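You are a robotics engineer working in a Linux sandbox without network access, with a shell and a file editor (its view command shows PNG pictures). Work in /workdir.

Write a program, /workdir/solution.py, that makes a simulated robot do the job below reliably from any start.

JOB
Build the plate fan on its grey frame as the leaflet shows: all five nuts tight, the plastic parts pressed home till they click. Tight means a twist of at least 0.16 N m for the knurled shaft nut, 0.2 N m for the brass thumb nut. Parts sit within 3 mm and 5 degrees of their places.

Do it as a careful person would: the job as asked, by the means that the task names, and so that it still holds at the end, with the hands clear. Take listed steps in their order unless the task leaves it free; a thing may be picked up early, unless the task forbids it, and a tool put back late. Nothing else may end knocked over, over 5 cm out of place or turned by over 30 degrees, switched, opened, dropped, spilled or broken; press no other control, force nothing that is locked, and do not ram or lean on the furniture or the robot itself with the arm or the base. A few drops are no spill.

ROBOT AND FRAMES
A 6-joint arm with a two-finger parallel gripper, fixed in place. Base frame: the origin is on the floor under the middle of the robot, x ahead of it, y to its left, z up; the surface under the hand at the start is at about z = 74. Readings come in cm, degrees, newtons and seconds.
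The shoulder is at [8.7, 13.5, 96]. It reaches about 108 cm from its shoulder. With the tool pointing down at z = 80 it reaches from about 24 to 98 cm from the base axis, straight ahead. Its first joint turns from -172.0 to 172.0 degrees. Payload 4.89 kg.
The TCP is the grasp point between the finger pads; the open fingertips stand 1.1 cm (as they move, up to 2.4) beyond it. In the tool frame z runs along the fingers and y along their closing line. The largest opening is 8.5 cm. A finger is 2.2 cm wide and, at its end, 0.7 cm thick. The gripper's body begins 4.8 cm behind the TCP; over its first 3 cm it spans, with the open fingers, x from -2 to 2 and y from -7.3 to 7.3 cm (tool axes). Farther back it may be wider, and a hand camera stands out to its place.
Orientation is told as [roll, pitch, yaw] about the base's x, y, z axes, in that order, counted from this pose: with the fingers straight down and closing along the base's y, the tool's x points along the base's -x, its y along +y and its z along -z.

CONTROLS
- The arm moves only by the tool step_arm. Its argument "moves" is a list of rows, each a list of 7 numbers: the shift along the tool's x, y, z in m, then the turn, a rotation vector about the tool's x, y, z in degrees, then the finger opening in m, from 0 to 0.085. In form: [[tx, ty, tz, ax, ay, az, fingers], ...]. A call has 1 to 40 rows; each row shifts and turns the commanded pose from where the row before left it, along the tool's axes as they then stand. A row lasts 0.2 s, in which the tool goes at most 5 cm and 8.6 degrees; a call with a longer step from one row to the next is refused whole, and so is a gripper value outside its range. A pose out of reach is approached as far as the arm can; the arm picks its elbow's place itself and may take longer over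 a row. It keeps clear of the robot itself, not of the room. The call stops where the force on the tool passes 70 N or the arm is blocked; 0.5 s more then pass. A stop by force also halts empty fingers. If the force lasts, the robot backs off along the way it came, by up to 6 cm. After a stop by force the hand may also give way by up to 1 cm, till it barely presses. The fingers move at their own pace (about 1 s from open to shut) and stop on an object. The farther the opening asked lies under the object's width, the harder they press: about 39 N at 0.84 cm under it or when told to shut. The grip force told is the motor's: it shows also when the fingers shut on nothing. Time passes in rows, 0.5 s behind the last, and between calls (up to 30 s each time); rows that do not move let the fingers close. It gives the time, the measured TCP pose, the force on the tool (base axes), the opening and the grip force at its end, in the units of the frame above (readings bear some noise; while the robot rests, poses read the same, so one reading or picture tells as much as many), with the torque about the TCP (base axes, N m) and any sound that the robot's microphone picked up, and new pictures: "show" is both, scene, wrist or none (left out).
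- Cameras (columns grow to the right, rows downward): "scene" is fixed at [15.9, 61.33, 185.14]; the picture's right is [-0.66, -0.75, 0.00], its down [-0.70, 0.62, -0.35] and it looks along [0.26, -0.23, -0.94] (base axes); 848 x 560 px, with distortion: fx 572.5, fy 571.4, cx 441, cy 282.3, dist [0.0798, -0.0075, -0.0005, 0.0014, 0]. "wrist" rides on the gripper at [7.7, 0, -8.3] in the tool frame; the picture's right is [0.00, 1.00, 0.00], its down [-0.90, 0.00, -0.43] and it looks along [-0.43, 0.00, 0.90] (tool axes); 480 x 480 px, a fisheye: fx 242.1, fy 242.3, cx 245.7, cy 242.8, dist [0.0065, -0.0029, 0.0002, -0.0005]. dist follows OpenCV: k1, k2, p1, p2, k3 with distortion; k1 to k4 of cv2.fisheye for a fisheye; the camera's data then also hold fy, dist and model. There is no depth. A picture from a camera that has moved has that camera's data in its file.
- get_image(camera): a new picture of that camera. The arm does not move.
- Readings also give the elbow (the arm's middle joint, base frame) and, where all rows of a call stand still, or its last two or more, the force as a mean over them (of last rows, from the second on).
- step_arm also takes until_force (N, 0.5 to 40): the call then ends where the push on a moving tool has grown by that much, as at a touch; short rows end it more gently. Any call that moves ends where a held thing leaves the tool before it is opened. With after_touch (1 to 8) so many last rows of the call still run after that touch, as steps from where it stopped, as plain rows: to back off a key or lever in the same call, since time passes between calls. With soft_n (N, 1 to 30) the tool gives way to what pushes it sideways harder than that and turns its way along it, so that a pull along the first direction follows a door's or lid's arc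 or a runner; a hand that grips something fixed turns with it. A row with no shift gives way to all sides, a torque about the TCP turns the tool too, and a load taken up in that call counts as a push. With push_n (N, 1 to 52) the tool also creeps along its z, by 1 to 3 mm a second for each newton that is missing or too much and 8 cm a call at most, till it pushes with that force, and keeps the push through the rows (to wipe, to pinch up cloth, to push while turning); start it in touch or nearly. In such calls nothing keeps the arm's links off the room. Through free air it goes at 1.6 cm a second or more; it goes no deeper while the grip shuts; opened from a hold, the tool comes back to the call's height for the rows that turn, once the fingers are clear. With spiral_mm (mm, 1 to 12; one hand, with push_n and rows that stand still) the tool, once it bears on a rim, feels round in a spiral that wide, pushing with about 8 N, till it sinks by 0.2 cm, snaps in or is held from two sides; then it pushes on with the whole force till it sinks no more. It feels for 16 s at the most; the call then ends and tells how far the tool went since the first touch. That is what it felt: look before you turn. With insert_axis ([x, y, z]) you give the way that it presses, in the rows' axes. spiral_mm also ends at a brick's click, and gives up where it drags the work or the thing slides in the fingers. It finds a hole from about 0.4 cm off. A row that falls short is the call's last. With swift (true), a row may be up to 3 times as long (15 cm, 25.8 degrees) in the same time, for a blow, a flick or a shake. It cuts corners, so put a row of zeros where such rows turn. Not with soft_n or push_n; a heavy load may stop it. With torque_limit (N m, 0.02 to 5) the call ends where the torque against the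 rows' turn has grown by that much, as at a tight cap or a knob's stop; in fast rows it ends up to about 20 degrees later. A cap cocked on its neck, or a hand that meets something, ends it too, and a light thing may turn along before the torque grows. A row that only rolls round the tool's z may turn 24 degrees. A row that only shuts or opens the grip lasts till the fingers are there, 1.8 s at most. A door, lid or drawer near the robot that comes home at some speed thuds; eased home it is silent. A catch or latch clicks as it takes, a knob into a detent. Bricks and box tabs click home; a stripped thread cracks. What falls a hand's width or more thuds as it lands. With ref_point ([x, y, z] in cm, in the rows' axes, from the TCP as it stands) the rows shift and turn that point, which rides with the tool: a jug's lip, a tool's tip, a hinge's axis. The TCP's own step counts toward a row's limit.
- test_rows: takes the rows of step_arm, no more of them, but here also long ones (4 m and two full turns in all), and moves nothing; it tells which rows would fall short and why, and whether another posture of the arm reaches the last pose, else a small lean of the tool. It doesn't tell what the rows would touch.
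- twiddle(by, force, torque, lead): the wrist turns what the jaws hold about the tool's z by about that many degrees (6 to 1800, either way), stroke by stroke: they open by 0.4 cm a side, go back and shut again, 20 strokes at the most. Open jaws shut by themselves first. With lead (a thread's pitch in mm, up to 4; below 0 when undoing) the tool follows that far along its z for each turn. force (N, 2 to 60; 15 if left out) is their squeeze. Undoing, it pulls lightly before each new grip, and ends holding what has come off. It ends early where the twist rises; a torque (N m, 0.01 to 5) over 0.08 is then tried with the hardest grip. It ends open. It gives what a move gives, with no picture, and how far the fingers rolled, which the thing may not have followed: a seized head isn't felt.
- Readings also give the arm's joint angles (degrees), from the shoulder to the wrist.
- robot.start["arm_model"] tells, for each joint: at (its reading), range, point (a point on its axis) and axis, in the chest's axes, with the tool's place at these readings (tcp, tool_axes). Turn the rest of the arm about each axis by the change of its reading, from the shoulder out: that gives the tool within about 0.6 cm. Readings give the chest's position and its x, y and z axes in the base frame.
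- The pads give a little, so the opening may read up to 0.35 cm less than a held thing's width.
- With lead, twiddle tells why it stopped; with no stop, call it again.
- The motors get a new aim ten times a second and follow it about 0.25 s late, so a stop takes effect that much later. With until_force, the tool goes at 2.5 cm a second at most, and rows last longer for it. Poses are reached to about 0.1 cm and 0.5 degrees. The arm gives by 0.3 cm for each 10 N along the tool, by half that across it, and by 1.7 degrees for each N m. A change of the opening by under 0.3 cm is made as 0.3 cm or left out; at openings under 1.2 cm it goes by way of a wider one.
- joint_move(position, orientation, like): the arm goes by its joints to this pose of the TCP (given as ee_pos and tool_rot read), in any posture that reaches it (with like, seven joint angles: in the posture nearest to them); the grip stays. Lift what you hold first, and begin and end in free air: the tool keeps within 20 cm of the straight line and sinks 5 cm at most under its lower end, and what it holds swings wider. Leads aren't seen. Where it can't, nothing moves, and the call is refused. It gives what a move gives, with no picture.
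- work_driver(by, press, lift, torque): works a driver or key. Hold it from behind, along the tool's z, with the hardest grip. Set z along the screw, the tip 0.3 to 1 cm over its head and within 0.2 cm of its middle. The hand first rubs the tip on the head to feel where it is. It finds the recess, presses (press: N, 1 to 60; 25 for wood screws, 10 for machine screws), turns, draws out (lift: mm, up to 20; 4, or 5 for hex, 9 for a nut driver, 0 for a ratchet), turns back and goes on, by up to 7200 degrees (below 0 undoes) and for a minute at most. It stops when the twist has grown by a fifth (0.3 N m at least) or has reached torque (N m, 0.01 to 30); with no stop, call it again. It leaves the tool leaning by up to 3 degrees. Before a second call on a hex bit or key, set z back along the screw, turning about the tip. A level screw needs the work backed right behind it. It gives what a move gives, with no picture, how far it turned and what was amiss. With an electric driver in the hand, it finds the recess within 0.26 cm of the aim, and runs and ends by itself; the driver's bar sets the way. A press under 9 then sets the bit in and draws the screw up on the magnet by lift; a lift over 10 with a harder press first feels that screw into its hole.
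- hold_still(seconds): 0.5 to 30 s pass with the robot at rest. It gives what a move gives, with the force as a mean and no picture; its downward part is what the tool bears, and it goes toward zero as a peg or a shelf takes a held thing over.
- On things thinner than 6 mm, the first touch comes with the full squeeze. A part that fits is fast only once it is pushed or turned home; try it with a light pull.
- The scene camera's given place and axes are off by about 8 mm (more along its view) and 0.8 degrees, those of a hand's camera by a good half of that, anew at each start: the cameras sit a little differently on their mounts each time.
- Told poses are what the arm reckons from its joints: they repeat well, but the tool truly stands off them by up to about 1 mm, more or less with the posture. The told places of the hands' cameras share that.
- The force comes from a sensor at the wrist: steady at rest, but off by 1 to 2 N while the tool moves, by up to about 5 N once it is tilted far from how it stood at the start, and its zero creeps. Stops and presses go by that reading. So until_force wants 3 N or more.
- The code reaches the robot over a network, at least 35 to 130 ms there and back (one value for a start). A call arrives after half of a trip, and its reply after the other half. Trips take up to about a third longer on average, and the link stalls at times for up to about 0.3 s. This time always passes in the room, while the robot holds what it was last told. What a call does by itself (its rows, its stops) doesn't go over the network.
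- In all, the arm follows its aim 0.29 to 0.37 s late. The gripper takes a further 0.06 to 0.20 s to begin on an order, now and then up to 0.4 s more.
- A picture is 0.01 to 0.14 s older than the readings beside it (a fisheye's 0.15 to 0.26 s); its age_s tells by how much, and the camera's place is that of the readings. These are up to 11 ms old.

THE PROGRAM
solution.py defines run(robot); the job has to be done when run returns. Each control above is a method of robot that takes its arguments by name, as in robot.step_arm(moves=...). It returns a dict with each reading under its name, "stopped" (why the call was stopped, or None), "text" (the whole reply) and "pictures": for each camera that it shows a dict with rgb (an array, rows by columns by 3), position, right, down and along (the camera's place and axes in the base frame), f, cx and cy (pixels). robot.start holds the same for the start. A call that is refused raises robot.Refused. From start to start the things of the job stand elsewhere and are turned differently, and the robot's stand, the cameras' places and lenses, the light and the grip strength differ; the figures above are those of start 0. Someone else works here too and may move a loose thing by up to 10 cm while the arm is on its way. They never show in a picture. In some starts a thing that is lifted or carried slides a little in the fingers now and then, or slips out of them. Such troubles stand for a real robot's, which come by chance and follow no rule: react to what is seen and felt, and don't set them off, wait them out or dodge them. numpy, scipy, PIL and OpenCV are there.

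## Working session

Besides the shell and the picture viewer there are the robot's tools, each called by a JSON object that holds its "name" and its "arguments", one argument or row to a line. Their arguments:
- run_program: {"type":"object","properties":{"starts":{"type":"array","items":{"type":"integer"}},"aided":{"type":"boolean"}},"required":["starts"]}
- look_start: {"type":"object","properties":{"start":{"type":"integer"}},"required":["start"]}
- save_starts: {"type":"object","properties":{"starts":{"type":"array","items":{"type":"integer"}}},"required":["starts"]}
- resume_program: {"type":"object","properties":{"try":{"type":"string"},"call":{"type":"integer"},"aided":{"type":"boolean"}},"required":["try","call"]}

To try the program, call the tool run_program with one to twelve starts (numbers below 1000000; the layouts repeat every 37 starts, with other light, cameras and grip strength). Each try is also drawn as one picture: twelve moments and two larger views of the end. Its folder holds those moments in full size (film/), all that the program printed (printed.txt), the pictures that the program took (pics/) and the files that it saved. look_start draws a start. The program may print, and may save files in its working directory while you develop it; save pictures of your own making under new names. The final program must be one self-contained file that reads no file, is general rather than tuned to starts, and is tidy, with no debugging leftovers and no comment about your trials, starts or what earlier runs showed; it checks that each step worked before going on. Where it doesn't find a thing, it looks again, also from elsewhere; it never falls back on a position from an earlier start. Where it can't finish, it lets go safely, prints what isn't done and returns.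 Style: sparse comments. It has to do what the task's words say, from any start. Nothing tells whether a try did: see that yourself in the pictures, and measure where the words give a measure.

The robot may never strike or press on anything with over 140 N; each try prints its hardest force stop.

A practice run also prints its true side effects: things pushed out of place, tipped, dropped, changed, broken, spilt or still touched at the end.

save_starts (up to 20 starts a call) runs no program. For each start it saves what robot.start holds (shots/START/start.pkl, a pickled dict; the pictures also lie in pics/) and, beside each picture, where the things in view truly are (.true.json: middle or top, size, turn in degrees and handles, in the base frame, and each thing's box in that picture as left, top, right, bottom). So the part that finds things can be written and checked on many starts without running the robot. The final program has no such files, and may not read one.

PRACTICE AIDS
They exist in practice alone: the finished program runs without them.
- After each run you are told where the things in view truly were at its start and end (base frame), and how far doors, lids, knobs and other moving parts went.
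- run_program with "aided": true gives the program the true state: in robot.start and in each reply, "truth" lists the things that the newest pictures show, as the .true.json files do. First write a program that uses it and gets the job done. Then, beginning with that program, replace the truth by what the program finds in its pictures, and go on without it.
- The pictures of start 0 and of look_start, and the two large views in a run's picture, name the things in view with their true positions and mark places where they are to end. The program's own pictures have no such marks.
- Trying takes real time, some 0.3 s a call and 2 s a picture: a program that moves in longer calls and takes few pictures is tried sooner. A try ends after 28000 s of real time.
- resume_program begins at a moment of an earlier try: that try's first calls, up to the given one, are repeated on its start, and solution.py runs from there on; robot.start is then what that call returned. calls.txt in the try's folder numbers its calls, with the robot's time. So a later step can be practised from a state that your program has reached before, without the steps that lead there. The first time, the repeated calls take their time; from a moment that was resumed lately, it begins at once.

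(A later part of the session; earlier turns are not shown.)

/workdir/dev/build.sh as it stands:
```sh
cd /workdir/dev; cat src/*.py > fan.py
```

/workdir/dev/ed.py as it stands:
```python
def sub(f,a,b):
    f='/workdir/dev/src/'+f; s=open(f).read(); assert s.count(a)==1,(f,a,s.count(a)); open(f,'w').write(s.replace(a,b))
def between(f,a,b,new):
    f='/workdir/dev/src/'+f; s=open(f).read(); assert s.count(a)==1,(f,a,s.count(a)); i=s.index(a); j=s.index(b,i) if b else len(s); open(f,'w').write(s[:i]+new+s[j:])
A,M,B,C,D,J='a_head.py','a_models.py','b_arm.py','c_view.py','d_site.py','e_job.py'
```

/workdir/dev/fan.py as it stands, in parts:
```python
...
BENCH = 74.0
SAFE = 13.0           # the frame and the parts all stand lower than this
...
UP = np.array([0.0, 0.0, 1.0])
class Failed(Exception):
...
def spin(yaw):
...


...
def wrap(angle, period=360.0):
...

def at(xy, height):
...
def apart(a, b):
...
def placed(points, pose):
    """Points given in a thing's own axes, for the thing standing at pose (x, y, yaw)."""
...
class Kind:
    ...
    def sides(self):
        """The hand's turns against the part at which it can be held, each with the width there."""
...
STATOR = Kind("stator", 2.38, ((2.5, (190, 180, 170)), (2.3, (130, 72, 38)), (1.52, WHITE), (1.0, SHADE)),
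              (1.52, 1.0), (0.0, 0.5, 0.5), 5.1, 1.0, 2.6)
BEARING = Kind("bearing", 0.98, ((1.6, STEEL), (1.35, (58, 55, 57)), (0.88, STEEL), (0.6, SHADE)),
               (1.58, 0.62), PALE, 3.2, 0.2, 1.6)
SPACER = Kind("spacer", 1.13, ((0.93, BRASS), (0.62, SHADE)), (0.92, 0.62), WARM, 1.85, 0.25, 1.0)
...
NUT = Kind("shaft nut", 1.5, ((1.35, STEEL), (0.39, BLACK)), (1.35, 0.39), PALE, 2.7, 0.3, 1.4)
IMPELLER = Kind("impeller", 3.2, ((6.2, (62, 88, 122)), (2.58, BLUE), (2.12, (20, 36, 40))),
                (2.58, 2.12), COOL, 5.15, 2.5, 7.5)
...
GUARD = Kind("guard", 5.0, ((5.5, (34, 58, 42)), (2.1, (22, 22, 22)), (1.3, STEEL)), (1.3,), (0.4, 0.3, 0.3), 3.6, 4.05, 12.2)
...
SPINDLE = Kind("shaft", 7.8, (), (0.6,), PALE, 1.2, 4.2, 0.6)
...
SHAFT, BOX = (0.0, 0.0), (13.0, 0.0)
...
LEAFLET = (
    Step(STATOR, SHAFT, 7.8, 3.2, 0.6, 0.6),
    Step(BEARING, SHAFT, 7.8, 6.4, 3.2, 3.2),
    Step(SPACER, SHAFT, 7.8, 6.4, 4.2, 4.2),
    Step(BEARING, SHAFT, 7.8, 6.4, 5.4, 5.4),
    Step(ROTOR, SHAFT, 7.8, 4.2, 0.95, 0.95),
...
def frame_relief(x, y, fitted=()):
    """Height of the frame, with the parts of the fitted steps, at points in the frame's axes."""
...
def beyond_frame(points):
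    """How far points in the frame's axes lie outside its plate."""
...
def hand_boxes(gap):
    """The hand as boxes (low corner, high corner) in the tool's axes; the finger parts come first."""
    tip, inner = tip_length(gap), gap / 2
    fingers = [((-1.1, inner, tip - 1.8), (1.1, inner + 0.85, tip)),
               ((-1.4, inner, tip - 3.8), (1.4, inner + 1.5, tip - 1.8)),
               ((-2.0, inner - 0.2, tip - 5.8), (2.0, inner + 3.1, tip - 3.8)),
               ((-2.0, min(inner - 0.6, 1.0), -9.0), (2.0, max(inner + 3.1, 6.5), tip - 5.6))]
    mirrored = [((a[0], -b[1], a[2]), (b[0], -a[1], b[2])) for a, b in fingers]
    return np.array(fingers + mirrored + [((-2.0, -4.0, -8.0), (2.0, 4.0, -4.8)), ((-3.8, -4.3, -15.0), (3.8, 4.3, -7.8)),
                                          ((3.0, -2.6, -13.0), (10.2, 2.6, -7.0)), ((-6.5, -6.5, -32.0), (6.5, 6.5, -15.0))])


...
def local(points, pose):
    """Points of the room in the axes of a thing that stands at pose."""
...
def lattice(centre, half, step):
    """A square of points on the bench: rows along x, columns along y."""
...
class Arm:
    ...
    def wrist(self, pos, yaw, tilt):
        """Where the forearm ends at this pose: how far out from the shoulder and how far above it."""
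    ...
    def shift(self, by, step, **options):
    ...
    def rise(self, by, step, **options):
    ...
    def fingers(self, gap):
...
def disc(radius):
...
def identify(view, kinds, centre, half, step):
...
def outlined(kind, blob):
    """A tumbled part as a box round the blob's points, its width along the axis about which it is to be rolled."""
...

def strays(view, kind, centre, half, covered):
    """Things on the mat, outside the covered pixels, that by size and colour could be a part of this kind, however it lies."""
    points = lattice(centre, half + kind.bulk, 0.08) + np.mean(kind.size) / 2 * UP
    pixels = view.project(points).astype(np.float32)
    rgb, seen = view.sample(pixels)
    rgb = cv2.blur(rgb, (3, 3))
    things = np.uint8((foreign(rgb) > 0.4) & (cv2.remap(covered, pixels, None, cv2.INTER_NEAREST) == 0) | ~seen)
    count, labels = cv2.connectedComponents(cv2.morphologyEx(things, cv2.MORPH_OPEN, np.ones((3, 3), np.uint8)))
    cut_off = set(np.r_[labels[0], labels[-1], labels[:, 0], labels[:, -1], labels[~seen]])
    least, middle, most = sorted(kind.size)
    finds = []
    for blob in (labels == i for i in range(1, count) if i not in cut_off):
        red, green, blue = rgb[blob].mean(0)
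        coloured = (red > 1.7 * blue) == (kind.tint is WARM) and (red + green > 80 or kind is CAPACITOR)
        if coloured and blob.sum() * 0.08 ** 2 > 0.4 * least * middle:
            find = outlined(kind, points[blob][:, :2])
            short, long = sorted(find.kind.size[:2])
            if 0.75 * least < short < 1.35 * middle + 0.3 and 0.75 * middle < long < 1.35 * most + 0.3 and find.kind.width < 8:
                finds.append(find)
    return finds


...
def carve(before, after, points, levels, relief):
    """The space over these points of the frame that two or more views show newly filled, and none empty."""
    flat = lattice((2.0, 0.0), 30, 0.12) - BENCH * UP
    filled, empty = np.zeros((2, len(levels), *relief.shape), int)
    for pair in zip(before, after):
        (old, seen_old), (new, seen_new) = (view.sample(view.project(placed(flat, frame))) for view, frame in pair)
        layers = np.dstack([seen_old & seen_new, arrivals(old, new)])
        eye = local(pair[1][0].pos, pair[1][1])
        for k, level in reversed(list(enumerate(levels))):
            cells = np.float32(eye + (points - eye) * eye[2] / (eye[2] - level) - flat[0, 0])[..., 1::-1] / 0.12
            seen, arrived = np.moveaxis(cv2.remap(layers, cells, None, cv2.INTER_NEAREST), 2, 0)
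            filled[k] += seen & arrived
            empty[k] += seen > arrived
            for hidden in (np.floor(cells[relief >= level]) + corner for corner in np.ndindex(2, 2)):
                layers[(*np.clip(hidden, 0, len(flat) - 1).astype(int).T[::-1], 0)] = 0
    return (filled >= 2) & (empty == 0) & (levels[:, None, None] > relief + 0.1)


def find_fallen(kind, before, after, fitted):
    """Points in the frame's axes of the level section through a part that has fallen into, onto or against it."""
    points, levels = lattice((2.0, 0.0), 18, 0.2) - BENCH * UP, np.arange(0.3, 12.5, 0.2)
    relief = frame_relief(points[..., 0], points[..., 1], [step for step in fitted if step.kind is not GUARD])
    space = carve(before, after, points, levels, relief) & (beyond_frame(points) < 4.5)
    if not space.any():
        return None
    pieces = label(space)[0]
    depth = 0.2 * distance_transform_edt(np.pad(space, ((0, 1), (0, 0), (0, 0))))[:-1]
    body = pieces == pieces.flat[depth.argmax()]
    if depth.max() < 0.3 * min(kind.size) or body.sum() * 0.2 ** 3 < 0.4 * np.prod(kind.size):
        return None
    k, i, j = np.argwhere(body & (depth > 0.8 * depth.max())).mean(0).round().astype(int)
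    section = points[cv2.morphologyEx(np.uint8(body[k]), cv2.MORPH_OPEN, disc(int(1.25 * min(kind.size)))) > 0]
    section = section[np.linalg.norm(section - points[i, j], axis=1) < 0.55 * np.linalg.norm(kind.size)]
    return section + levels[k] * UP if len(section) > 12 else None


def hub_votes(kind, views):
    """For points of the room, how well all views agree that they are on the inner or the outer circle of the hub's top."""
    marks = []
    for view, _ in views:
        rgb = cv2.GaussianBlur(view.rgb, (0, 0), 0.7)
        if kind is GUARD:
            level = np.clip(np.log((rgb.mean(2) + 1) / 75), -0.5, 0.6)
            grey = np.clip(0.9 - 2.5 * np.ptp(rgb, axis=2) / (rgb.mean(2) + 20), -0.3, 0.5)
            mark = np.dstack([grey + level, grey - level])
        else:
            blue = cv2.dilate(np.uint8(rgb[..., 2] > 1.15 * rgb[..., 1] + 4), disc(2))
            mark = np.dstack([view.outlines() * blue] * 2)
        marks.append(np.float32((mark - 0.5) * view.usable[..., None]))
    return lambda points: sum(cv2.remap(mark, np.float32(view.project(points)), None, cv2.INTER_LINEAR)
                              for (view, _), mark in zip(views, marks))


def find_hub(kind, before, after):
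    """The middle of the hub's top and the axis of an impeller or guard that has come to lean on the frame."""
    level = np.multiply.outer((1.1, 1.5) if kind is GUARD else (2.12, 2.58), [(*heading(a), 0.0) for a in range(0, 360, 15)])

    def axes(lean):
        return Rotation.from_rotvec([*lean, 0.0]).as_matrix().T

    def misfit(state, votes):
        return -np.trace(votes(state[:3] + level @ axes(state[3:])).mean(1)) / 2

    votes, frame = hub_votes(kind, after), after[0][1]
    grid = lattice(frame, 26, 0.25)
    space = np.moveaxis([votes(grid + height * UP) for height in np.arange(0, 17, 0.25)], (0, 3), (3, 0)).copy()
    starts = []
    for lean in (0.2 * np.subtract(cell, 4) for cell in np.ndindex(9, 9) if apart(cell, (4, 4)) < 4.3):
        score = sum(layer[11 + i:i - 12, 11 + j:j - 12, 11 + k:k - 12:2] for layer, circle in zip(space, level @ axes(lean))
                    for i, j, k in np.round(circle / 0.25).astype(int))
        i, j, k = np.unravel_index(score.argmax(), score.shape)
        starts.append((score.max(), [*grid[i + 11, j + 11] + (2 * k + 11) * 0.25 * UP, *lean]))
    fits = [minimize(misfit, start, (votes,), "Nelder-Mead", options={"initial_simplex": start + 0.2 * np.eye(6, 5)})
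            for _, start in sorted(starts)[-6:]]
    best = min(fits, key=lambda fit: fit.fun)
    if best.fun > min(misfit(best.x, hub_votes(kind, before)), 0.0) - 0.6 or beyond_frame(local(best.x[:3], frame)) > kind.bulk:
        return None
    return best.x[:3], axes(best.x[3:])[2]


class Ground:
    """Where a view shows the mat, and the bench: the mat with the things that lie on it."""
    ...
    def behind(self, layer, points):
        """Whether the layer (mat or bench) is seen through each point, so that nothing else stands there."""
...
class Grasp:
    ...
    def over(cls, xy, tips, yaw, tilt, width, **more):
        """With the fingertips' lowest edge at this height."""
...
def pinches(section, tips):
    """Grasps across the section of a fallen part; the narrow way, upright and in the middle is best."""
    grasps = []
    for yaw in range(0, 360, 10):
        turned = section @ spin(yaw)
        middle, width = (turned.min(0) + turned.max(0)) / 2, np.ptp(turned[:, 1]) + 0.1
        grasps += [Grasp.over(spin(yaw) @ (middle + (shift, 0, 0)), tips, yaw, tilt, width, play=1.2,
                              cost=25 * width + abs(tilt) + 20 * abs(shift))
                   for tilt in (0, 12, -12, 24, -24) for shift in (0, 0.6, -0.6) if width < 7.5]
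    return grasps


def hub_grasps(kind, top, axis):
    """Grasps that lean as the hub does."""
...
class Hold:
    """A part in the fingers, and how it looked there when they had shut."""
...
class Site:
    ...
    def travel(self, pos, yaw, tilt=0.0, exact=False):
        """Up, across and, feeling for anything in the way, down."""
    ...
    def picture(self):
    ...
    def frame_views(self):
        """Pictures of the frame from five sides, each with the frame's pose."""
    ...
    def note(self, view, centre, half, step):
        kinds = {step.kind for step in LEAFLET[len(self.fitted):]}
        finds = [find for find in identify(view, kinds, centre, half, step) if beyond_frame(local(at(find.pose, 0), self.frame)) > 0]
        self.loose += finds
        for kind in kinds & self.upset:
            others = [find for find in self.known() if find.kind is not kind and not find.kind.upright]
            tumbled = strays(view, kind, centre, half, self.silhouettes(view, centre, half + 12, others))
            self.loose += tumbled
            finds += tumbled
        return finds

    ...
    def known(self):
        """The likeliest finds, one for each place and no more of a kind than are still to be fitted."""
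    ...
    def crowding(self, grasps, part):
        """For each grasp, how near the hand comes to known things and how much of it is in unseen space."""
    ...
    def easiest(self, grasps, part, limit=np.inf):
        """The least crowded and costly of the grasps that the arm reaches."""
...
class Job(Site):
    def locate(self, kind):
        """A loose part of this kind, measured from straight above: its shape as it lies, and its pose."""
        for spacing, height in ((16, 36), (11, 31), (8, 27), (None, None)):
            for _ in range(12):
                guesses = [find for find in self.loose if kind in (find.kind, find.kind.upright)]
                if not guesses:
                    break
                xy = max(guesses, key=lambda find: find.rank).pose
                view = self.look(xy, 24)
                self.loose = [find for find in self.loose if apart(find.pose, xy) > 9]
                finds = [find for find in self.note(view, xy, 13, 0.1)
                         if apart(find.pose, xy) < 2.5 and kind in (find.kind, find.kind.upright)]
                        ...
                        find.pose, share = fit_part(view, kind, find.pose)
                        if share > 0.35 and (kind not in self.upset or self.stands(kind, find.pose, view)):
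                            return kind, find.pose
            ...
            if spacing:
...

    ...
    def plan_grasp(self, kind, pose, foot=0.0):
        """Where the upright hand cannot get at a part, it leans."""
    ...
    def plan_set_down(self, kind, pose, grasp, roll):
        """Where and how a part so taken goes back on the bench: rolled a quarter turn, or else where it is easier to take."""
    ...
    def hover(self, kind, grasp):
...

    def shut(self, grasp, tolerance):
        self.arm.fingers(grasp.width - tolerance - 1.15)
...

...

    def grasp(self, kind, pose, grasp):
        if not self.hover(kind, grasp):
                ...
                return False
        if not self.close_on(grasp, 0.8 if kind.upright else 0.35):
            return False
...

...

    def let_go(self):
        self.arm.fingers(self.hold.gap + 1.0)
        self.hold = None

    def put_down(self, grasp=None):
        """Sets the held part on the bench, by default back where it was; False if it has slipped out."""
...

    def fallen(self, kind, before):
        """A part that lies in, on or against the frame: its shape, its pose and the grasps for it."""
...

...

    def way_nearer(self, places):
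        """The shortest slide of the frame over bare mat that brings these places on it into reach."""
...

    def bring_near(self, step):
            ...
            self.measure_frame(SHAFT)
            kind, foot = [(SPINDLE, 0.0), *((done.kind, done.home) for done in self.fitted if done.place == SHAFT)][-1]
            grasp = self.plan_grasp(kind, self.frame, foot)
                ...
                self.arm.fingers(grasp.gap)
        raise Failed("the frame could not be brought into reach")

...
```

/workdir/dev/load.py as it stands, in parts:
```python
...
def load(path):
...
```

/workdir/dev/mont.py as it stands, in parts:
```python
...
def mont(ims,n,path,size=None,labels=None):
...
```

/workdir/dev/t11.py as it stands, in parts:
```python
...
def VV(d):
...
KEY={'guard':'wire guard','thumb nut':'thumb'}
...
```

```bash
cd /workdir/runs; show(){ awk -v a=$2 -v b=$3 '$1=="#"{next} $1>=a&&$1<=b' 024_start$1/log.txt | grep -v "get_\|test" | sed 's/| joints allow[^|]*//' | cut -c1-${4:-150}; }; show 186 957 960; show 186 1029 1032; for s in 191:1594:24 190:1505:14; do IFS=: read a b c <<< $s; echo == $a; awk -v a=$b '$1>=a' 024_start$a/events.txt | grep -v "fit_frame\|is_bare\|plan_\|grasp " | head -$c | sed 's/\.\([0-9]\)0/.\1/g' | cut -c1-150; done; ls 024_start192 024_start192/pics | head -30; ls 024_start192/pics | wc -l
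```

```text
957 step 4  p[75.04, -1.9, 9.03] r[0.2, -30.1, -45.3] F[0.5, -0.5, 1.4] M[0.09, 0.14, 0.07] g8.41/0.0 
958 step 19 {'until_force': 5} p[75.06, -1.94, 3.29] r[0.2, -30.1, -45.3] F[1.1, -0.6, 0.8] M[0.07, 0.18, 0.04] g8.41/0.1 
959 step 1  p[75.05, -1.95, 3.38] r[-0.1, -30.2, -45.2] F[0.0, -0.9, 2.7] M[0.08, 0.2, 0.08] g5.08/7.5 
960 step 1  p[75.04, -1.93, 3.3] r[-0.1, -30.2, -45.2] F[0.4, -0.9, 2.0] M[0.14, 0.12, 0.1] g8.35/0.0 
1029 step 4  p[78.22, 0.12, 9.1] r[-0.1, -29.8, 0.4] F[0.9, -1.0, 0.3] M[0.11, 0.14, 0.1] g8.32/0.0 
1030 step 19 {'until_force': 5} p[78.16, 0.1, 3.46] r[-0.1, -29.8, 0.4] F[1.0, -0.9, -0.1] M[0.1, 0.11, 0.1] g8.32/0.0 
1031 step 1  p[78.11, 0.07, 3.64] r[-0.1, -29.8, 0.3] F[0.5, -2.0, 1.5] M[0.01, 0.02, 0.1] g4.93/8.7 
1032 step 1  p[78.08, 0.11, 3.52] r[-0.1, -29.8, 0.3] F[0.8, -1.4, 0.4] M[0.13, 0.11, 0.11] g8.24/0.1 
== 191
1602 feel_top cover -0.5 -> 3.97 
1602 stands cover (38.07 -50.97 95.04) view -> False 
1602 locate cover -> (cover~(7.13 5.14)4.43 (38.63 -50.54 4.86)) 
1616 close_on G((38.15 -50.58 3.09) 4.86 -30 5.14) 0.8 -> False 
1619 fit_part cover d(-0.12 -0.31 -1.02) 0.44
1628 feel_top cover -0.5 -> 3.98 
1628 stands cover (38.15 -51.08 94.98) view -> False 
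1628 locate cover -> (cover~(7.1 5.15)4.43 (38.74 -50.69 4.4)) 
1640 close_on G((38.27 -50.73 3.09) 4.4 -30 5.15) 0.8 -> False 
1643 fit_part cover d(-0.08 -0.29 -0.76) 0.46
1650 feel_top cover -0.5 -> 3.98 
1650 stands cover (38.17 -51.07 95.24) view -> False 
1650 locate cover -> (cover~(7.11 5.14)4.44 (38.76 -50.67 4.76)) 
1664 close_on G((38.28 -50.71 3.1) 4.76 -30 5.14) 0.8 -> False 
1668 fit_part cover d(-0.1 -0.31 -0.9) 0.44
1678 feel_top cover -0.5 -> 3.99 
1678 stands cover (38.17 -51.09 95.1) view -> False 
1678 locate cover -> (cover~(7.11 5.15)4.43 (38.76 -50.69 4.4)) 
1689 close_on G((38.29 -50.73 3.09) 4.4 -30 5.15) 0.8 -> False 
1692 fit_part cover d(-0.15 0.31 -1.07) 0.46
1699 feel_top cover -0.5 -> 3.98 
1699 stands cover (38.12 -50.47 94.93) view -> False 
1699 locate cover -> (cover~(7.1 5.14)4.45 (38.77 -50.73 4.76)) 
1713 close_on G((38.29 -50.77 3.1) 4.76 -30 5.14) 0.8 -> False 
== 190
1509 fit_part cover d(0.03 -0.25 0.03) 0.44
1516 feel_top cover -0.5 -> 4.02 
1516 stands cover (66.3 12.2 136.03) view -> False 
1516 locate cover -> (cover~(7.19 5.21)4.33 (66.52 12.78 46.08)) 
1529 close_on G((66.2 12.44 3.03) 46.08 -30 5.21) 0.8 -> False 
1532 fit_part cover d(0.03 -0.31 0.09) 0.46
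1540 feel_top cover -0.5 -> 4.0 
1540 stands cover (66.23 12.29 136.09) view -> False 
1540 locate cover -> (cover~(7.19 5.21)4.32 (66.44 12.9 46.17)) 
1551 close_on G((66.11 12.57 3.03) 46.17 -30 5.21) 0.8 -> False 
1554 fit_part cover d(0.02 -0.3 0.27) 0.46
1564 feel_top cover -0.5 -> 3.99 
1564 stands cover (66.25 12.29 136.27) view -> False 
1564 locate cover -> (cover~(7.22 5.22)4.3 (66.44 12.91 46.04)) 
024_start192:
calls.txt
events.txt
fall125.pkl
fall168.pkl
fall536.pkl
fall726.pkl
fall884.pkl
film
film.png
log.txt
p0112_slip.pkl
p0157_slip.pkl
pics
printed.txt
solution.py
state211.pkl
state254.pkl
state307.pkl
state356.pkl
state403.pkl
state452.pkl
state495.pkl
state684.pkl
state77.pkl
state842.pkl

024_start192/pics:
000_scene.json
000_scene.png
434
```

```bash
cd /workdir/dev; python3 - <<'E'
import glob,cv2,json
from mont import mont
ims=[];lab=[]
for r,k in(('192',4),('194',2)):
    fs=sorted(glob.glob(f'/workdir/runs/024_start{r}/pics/*wrist.png'))[-k:]
    for f in fs: ims.append(cv2.imread(f)[...,::-1]); lab.append(r+f[-14:-9])
mont(ims,3,'/workdir/a.png',400,lab)
E
cd ../runs; grep -h "cover" 024_start194/events.txt | head -8 | cut -c1-140
```

```text
664 fit_part cover d(-0.01 -0.02 -1.61) 1.00
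664 locate cover -> (cover (85.87 9.84 142.39)) 
665 plan_grasp cover (85.87 9.84 142.39) -> G((85.87 9.84 3.90) 412.39 0 5.40) 
670 fit_part cover d(-0.02 -0.02 0.00) 0.76
674 grasp cover (85.87 9.84 142.39) G((85.87 9.84 3.90) 412.39 0 5.40) -> True gap 5.43 yaw 52 tilt -0 (0.05 0.00 3.90)
677 DROP cover (15.75 1.33 16.91)
688 FALLEN cover -> None truth ()
688 fish cover view -> None 
```

View /workdir/a.png

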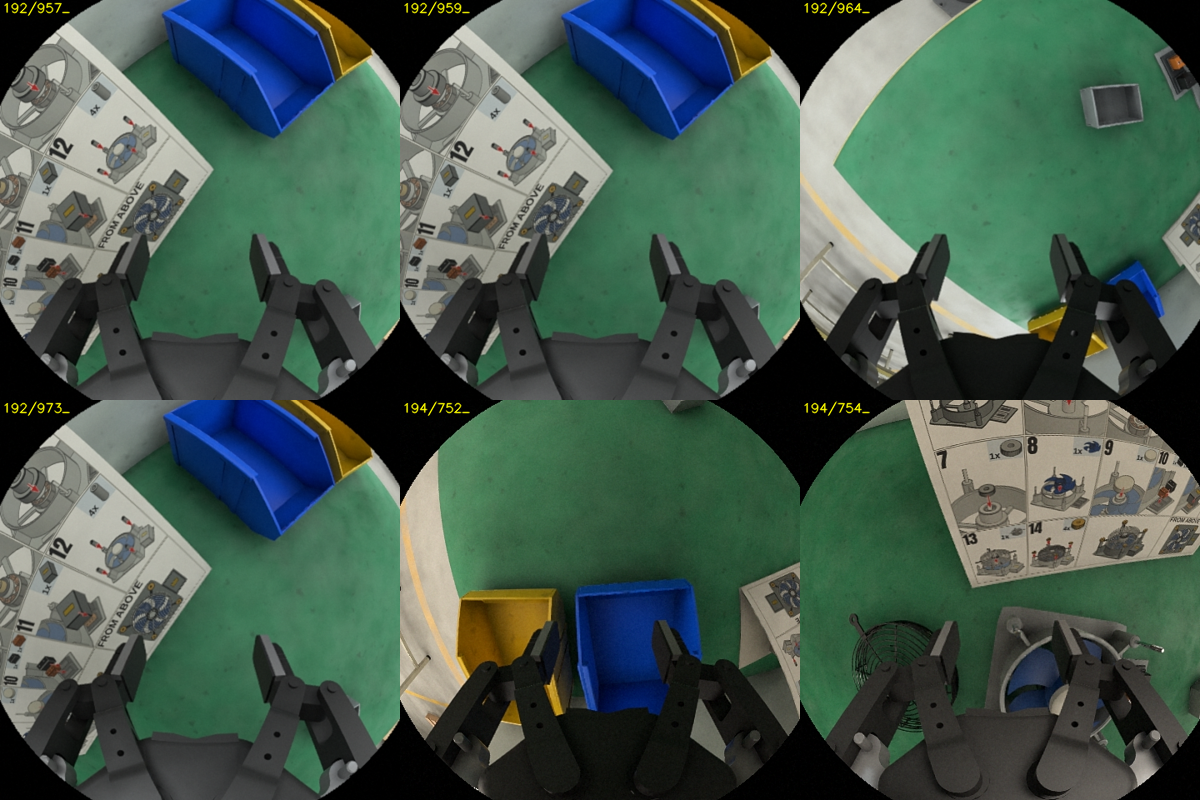

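```bash
cd /workdir/dev; cat > e2.py <<'E'
from ed import *
# hand
sub(M,"""               ((-2.0, inner - 0.2, tip - 5.8), (2.0, inner + 3.1, tip - 3.8)),
""","""               ((-2.0, inner - 0.2, tip - 5.8), (2.0, inner + 1.4, tip - 3.8)),
               ((-1.4, inner, tip - 5.8), (1.4, inner + 3.1, tip - 3.8)),
""")
sub(M,"""((-2.0, min(inner - 0.6, 1.0), -9.0), (2.0, max(inner + 3.1, 6.5), tip - 5.6))]""","""((-2.0, min(inner - 0.6, 1.0), -9.0), (2.0, max(inner + 3.1, 6.5), tip - 5.8))]""")
# strays
sub(C,"""def strays(view, kind, centre, half, covered):
""",'''def as_lying(kind, blob, eye):
    """The blob's points, moved along their rays to the height at which its size best fits one of the kind's sides."""
    drops = eye[2] - BENCH - np.multiply(kind.size, 1.0 if kind.square else 0.6)
    blobs = [np.float32(eye + (blob - eye) * drop / (eye[2] - blob[0, 2]))[:, :2] for drop in drops]
    misfits = [np.abs(np.sort(cv2.minAreaRect(blobs[i])[1]) - np.sort(np.delete(kind.size, i))).sum() for i in range(3)]
    return blobs[np.argmin(misfits)]


def strays(view, kind, centre, half, covered):
''')
sub(C,"find = outlined(kind, points[blob][:, :2])","find = outlined(kind, as_lying(kind, points[blob], view.pos))")
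# hull
between(C,"def find_fallen(kind, before, after, fitted):","def hub_votes",'''def find_fallen(kind, before, after, fitted, loose):
    """Points in the frame's axes of the level section through a part that has fallen into, onto or against it."""
    points, levels = lattice((3.0, 0.0), 22, 0.2) - BENCH * UP, np.arange(0.3, 12.5, 0.2)
    relief = frame_relief(points[..., 0], points[..., 1], [step for step in fitted if step.kind is not GUARD])
    space, beyond = carve(before, after, points, levels, relief), beyond_frame(points)
    for find in loose:
        space &= (beyond < 0) | (np.linalg.norm(placed(points, after[0][1]) - at(find.pose, 0), axis=2) > find.kind.bulk + 0.5)
    pieces = label(space)[0]
    depth = 0.2 * distance_transform_edt(np.pad(space, ((0, 1), (0, 0), (0, 0))))[:-1]
    depth *= pieces == pieces.flat[(depth * (beyond < 2.5)).argmax()]
    if depth.max() < 0.3 * min(kind.size) or np.count_nonzero(depth) * 0.2 ** 3 < 0.4 * np.prod(kind.size):
        return None
    k, i, j = np.argwhere(depth > 0.8 * depth.max()).mean(0).round().astype(int)
    section = points[cv2.morphologyEx(np.uint8(depth[k] > 0), cv2.MORPH_OPEN, disc(int(1.25 * min(kind.size)))) > 0]
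    section = section[np.linalg.norm(section - points[i, j], axis=1) < 0.55 * np.linalg.norm(kind.size)]
    return section + levels[k] * UP if len(section) > 12 and beyond[i, j] < max(2.5, kind.bulk) else None


''')
sub(C,"flat = lattice((2.0, 0.0), 30, 0.12) - BENCH * UP","flat = lattice((3.0, 0.0), 33, 0.12) - BENCH * UP")
sub(C,"""play=1.2,
                              cost=25 * width + abs(tilt) + 20 * abs(shift))
                   for tilt in (0, 12, -12, 24, -24) for shift in (0, 0.6, -0.6) if width < 7.5]""","""play=1.0,
                              cost=25 * width + tilt ** 2 / 10 + 25 * abs(shift))
                   for tilt in (0, 10, -10, 22, -22) for shift in (0, 0.4, -0.4, 0.8, -0.8) if width < 7.7]""")
sub(D,"""        finds = [find for find in identify(view, kinds, centre, half, step) if beyond_frame(local(at(find.pose, 0), self.frame)) > 0]
""","""        ground = Ground(view, centre, 55)
        finds = [find for find in identify(view, kinds, centre, half, step)
                 if beyond_frame(local(at(find.pose, 0), self.frame)) > 0
                 and (find.likeness > 0.72 or ground.behind(ground.bench, at(find.pose, find.kind.top)))]
""")
sub(J,"if share > 0.35 and (kind not in self.upset","if share > (0.35 if find.sure else 0.6) and (kind not in self.upset")
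between(J,"    def shut(self, grasp, tolerance):","    def grasp(self",'''    def shut(self, kind, grasp):
        """True if the fingers meet the part; one that has tumbled may be caught at any of its widths."""
        least, most = grasp.width - 0.35, grasp.width + 0.35
        if kind.upright:
            least, most = max(0.8, 0.6 * min(kind.upright.size)), grasp.gap - 0.2
        self.arm.fingers(least - 1.15)
        if least < self.arm.gap < most:
            return True
        self.arm.fingers(grasp.gap)
        return False

    def close_on(self, kind, grasp):
        return self.arm.rise(grasp.pos[2] - self.arm.pos[2], 0.3, until_force=5) and self.shut(kind, grasp)

''')
sub(J,"if not self.close_on(grasp, 0.8 if kind.upright else 0.35):","if not self.close_on(kind, grasp):")
sub(J,"""    def let_go(self):
        self.arm.fingers(self.hold.gap + 1.0)
""","""    def let_go(self):
        self.arm.fingers(max(self.hold.gap, self.hold.grasp.width) + 1.0)
""")
between(J,"    def fallen(self, kind, before):","    def way_nearer",'''    def slide_frame(self, shift):
        """Slides the frame over the mat, held by its shaft or the topmost part on that."""
        stack = [(done.kind, done.home) for done in self.fitted if done.place == SHAFT and done.kind is not STATOR]
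        kind, foot = stack[-1] if stack else (SPINDLE, 0.0)
        grasp = self.plan_grasp(kind, self.frame, foot)
        if self.hover(kind, grasp) and self.close_on(kind, grasp):
            start = self.arm.pos
            self.arm.shift(shift, 0.3, until_force=30)
            self.frame = self.frame + (self.arm.pos - start) * (1, 1, 0)
            self.arm.fingers(grasp.gap)

    def fallen(self, kind, before):
        """A part that lies in, on or against the frame: its shape, its pose and the grasps for it."""
        after = self.frame_views()
        self.frame = after[0][1]
        if kind in (IMPELLER, GUARD):
            hub = find_hub(kind, before, after)
            return hub and (kind, np.r_[hub[0][:2], 0.0], hub_grasps(kind, *hub))
        section = find_fallen(kind, before, after, self.fitted, [find for find in self.known() if not find.kind.upright])
        if section is None:
            return None
        x, y, z = section.mean(0)
        floor = frame_relief(x, y, self.fitted)
        section = placed(section, self.frame)
        find = outlined(kind, section[:, :2])
        return find.kind, np.array(find.pose), pinches(section, max(z - 1.3, floor * (floor < z - 0.5) + 0.12))

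    def take_out(self, kind, pose, grasp):
        """The hand goes as deep as it can; if what it then holds does not come freely, it lets go."""
        arm = self.arm
        down = self.plan_set_down(kind, pose, Grasp.over(pose, kind.tips, grasp.yaw, 0.0, grasp.width), False)
        arm.fingers(grasp.gap)
        self.travel(at(grasp.pos, SAFE + 8), grasp.yaw, grasp.tilt, exact=True)
        if arm.rise(grasp.pos[2] + 1.5 - arm.pos[2], 0.35, until_force=6):
            arm.rise(grasp.pos[2] - arm.pos[2], 0.1, until_force=5)
        if arm.pos[2] > grasp.pos[2] + 2.5 or not self.shut(kind, grasp):
            return
        self.hold, start = Hold(kind, pose, grasp, arm, self.picture()), arm.height
        arm.rise(0.7, 0.2)
        arm.rise(SAFE, 0.35, until_force=10)
        if arm.height > start + SAFE - 1:
            self.put_down(down)
        else:
            arm.rise(start - arm.height, 0.3, until_force=15)
            self.let_go()

    def fish(self, kind, before):
        """Takes a part that has slipped into or onto the frame out again, and sets it on the mat."""
        tried = []
        for _ in range(12):
            fallen = self.fallen(kind, before)
            if fallen is None:
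                return
            shape, pose, grasps = fallen
            for grasp in grasps:
                grasp.cost += 80 * sum(abs(wrap(grasp.yaw - old.yaw, 180)) < 25 and abs(grasp.tilt) == abs(old.tilt) for old in tried)
            grasp = self.easiest(grasps, pose)
            if grasp is None:
                return
            # Under the ring's wall there is no room for the fingers, so the frame is slid till the part lies between two spokes.
            place = local(at(pose, 0), self.frame)
            aside = place - 3.55 * np.sign(place) * (1, 1, 0)
            if (kind in (BEARING, SPACER, NUT) and 3 < apart(place, SHAFT) < 8 and np.linalg.norm(aside) > 0.6
                    and (tried or self.crowding([grasp], pose)[0] > 80)):
                self.slide_frame(spin(self.frame[2]) @ aside)
            else:
                tried.append(grasp)
                self.take_out(shape, pose, grasp)

''')
between(J,"            kind, foot = [(SPINDLE, 0.0)","        raise Failed(\"the frame could not be brought",'''            self.slide_frame(shift)
''')
E
python3 e2.py; sh build.sh
cat > t17.py <<'E'
from t11 import *
import re
K={q.kind.name:q.kind for q in LEAFLET}
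def falls(pat,names=None):
    for f in sorted(glob.glob(f'/workdir/runs/{pat}/fall*.pkl'),key=lambda f:(f.split('/')[-2],int(re.findall(r'\d+',f)[-1]))):
        D=pickle.load(open(f,'rb')); D['id']='_'.join(re.findall(r'\d+',f)[-2:]); D['kind']=K[D['name']]
        if names and D['name'] not in names: continue
        D['b'],D['a']=([(VV(d),d['frame']) for d in D[w]] for w in('before','after')); D['fr']=D['a'][0][1]
        key=KEY.get(D['name'],D['name']); qs=[q for d in D['after'] for q in d['truth'] or [] if key in q['name'] and '(' not in q['name']]
        D['qs']=qs; yield D
if __name__=='__main__':
  for D in falls('024*',('guard','impeller')):
    kind=D['kind']; h=find_hub(kind,D['b'],D['a']); q=[q for q in D['qs'] if 'sleeve' not in q['name']]; q=q[0] if q else None
    if h: print(D['id'],kind.name,(h[0]-h[1]*kind.top/2-q['centre']).round(1),round(np.degrees(np.arccos(h[1][2]))),q['tilt'])
E
python3 t17.py; sed -i 's/(1.1, 1.5) if kind is GUARD/(1.2, 1.4) if kind is GUARD/' fan.py; python3 t17.py | grep guard
```

```text
190_325 impeller [0.  0.4 0.2] 37 30
190_396 impeller [-0.1  0.2 -0.1] 15 11
195_864 guard [-0.  -0.3 -0.4] 29 38
195_933 guard [ 0.3 -0.3 -0.4] 29 35
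195_997 guard [ 0. -0.  0.] 10 9
195_1025 guard [-0.  -0.1  0.1] 9 9
196_853 guard [-0.1 -0.6 -0.1] 9 19
196_879 guard [ 0.1 -0.5 -0.2] 8 18
196_905 guard [ 0.2 -0.2 -0.4] 28 35
195_997 guard [-0.  0.  0.] 8 9
195_1025 guard [-0.1 -0.1  0.1] 8 9
196_853 guard [-0.1 -0.2 -0.1] 14 19
196_879 guard [-0.  -0.3 -0.1] 10 18
```

```bash
cd /workdir/dev; sh build.sh; wc -l fan.py src/*.py; cat x_fish.py; cat w.sh; cat ../solution.py; ls ../runs | tail -20
```

```text
  1515 fan.py
    58 src/a_head.py
   201 src/a_models.py
   128 src/b_arm.py
   513 src/c_view.py
   247 src/d_site.py
   368 src/e_job.py
  3030 total
import fan
from fan import *
import os,pickle,time
from tracer import fmt
PLAN=[[0,1,2,3,4,5,6],[0,0,1,2,4,4,5,6],[1,2,2,3,3,5,5,7],[4,4,4,5,5,6,6],[5,5,6,6,6,7,7],[6,6,7,7,8,9,10],[7,8,8,9,9,10,10],[8,9,10,10,11,12,13],[11,11,12,13,14,15],[10,13,15,15],[15,15,15,16],[15,16,16,17,18,19]]
KEY={'guard':'wire guard','thumb nut':'thumb'}
def drop(job,step,rng):
    arm=job.arm; pos,yaw=job.seat(step,SAFE); pos[2]=BENCH+job.cruise
    if not arm.reaches(pos-SAFE*UP*.5,yaw,0): pass
    way=arm.line(pos,yaw,rng.uniform(-6,6))
    over=[i for i,(p,r) in enumerate(way) if apart(p,job.frame)<8.5]
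    i=max(0,int(rng.choice(over+[len(way)-1]))-1)
    way=way+[way[-1]]*3
    if rng.random()<0.5:
        p=way[i+1][0]+np.r_[rng.uniform(-2,2,2),0]; arm.move(p,yaw,rng.uniform(-6,6)); arm.fingers(job.hold.gap+1.2); arm.stay(3); return p
    while i>30:
        arm.run(way[:20]); way=way[20:]; i-=20
    rows=arm.rows(way[:i+4]); 
    for r in rows[i:]: r[6]=min(.085,(job.hold.gap+1.2)/100)
    arm.take(job.robot.step_arm(moves=rows)); arm.grip=rows[-1][6]*100; arm.stay(4)
    return way[i][0]
def pack(vs): return [dict(cam=v.picture,ee=v.tcp,rot=v.tool,gap=v.gap,mount=v.mount,frame=f,truth=v.truth) for v,f in vs]
def body(job,say,budget=4200,plans=PLAN):
    n=int(os.getcwd().split('start')[-1]); rng=np.random.default_rng(n); plan=list(plans[n%37%12]); t0=time.time(); J=Job
    pic=J.picture
    def picture(s):
        v=pic(s); v.gap=s.arm.gap; v.mount=s.mount; v.truth=s.robot.seen; return v
    J.picture=picture
    fv=J.frame_views
    def frame_views(s): s.lastviews=fv(s); return s.lastviews
    J.frame_views=frame_views
    fl=J.fallen
    def fallen(s,kind,before):
        r=fl(s,kind,before); key=KEY.get(kind.name,kind.name)
        tr={tuple(local(np.array(q['centre']),s.frame).round(1))+(q['tilt'],) for v,f in s.lastviews for q in v.truth or [] if key in q['name']}
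        pickle.dump(dict(name=kind.name,stage=len(s.fitted),before=pack(before),after=pack(s.lastviews)),open(f'fall{s.robot.n}.pkl','wb'))
        say('FALLEN',kind.name,'->',fmt(local(at(r[1],0),s.frame)[:2])+fmt(r[0])+f' tips {np.median([g.pos[2]-74-tip_length(g.width) for g in r[2]] or [0]):.1f}' if r else 'None','truth',fmt([t for t in tr if beyond_frame(np.array(t))<9]))
        return r
    J.fallen=fallen
    sh=J.shut
    def shut(s,g,tol):
        z=s.arm.pos[2]-g.pos[2]; gaps=[]; f=s.arm.fingers
        s.arm.fingers=lambda x:(f(x),gaps.append(s.arm.gap))
        r=sh(s,g,tol); del s.arm.fingers
        if tol>1: say('FISH shut',fmt(g),f'rel yaw {wrap(g.yaw-s.frame[2]):.0f} cost {g.cost:.0f} crowd {s.crowding([g],g.pos)[0]:.0f} above {z:.1f} gap {gaps[0]}',str(r))
        return r
    J.shut=shut
    ins=J.insert
    def insert(s,step):
        if len(s.fitted) in plan and s.holding():
            plan.remove(len(s.fitted)); p=drop(s,step,rng); say('DROP',step.kind.name,fmt(local(p,s.frame))); s.hold.told=1; return False
        return ins(s,step)
    J.insert=insert
    bn=J.bring_near
    def bring_near(s,step):
        if time.time()-t0>budget or not plan and s.hold is None and step.kind not in s.upset: raise Failed('TEST OVER')
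        return bn(s,step)
    J.bring_near=bring_near
    try: job.build()
    except Exception as e:
        import traceback; say('END',repr(e),'' if isinstance(e,Failed) else traceback.format_exc())
    job.withdraw()
#!/bin/sh
# w.sh [args for tracer.run]; snapshots the code so that later edits don't disturb a run
cat > /workdir/solution.py <<X
import sys
sys.path.insert(0,'/workdir/dev')
def run(robot):
    import tracer
    tracer.run(robot$1)
X
import sys
sys.path.insert(0,'/workdir/dev')
def run(robot):
    import tracer,x_fish
    tracer.run(robot,body=x_fish.body,pics=False)
023_start152
023_start153
023_start154
023_start155
023_start156
023_start157
023_start158
023_start159
024_start185
024_start186
024_start187
024_start188
024_start189
024_start190
024_start191
024_start192
024_start193
024_start194
024_start195
024_start196
```

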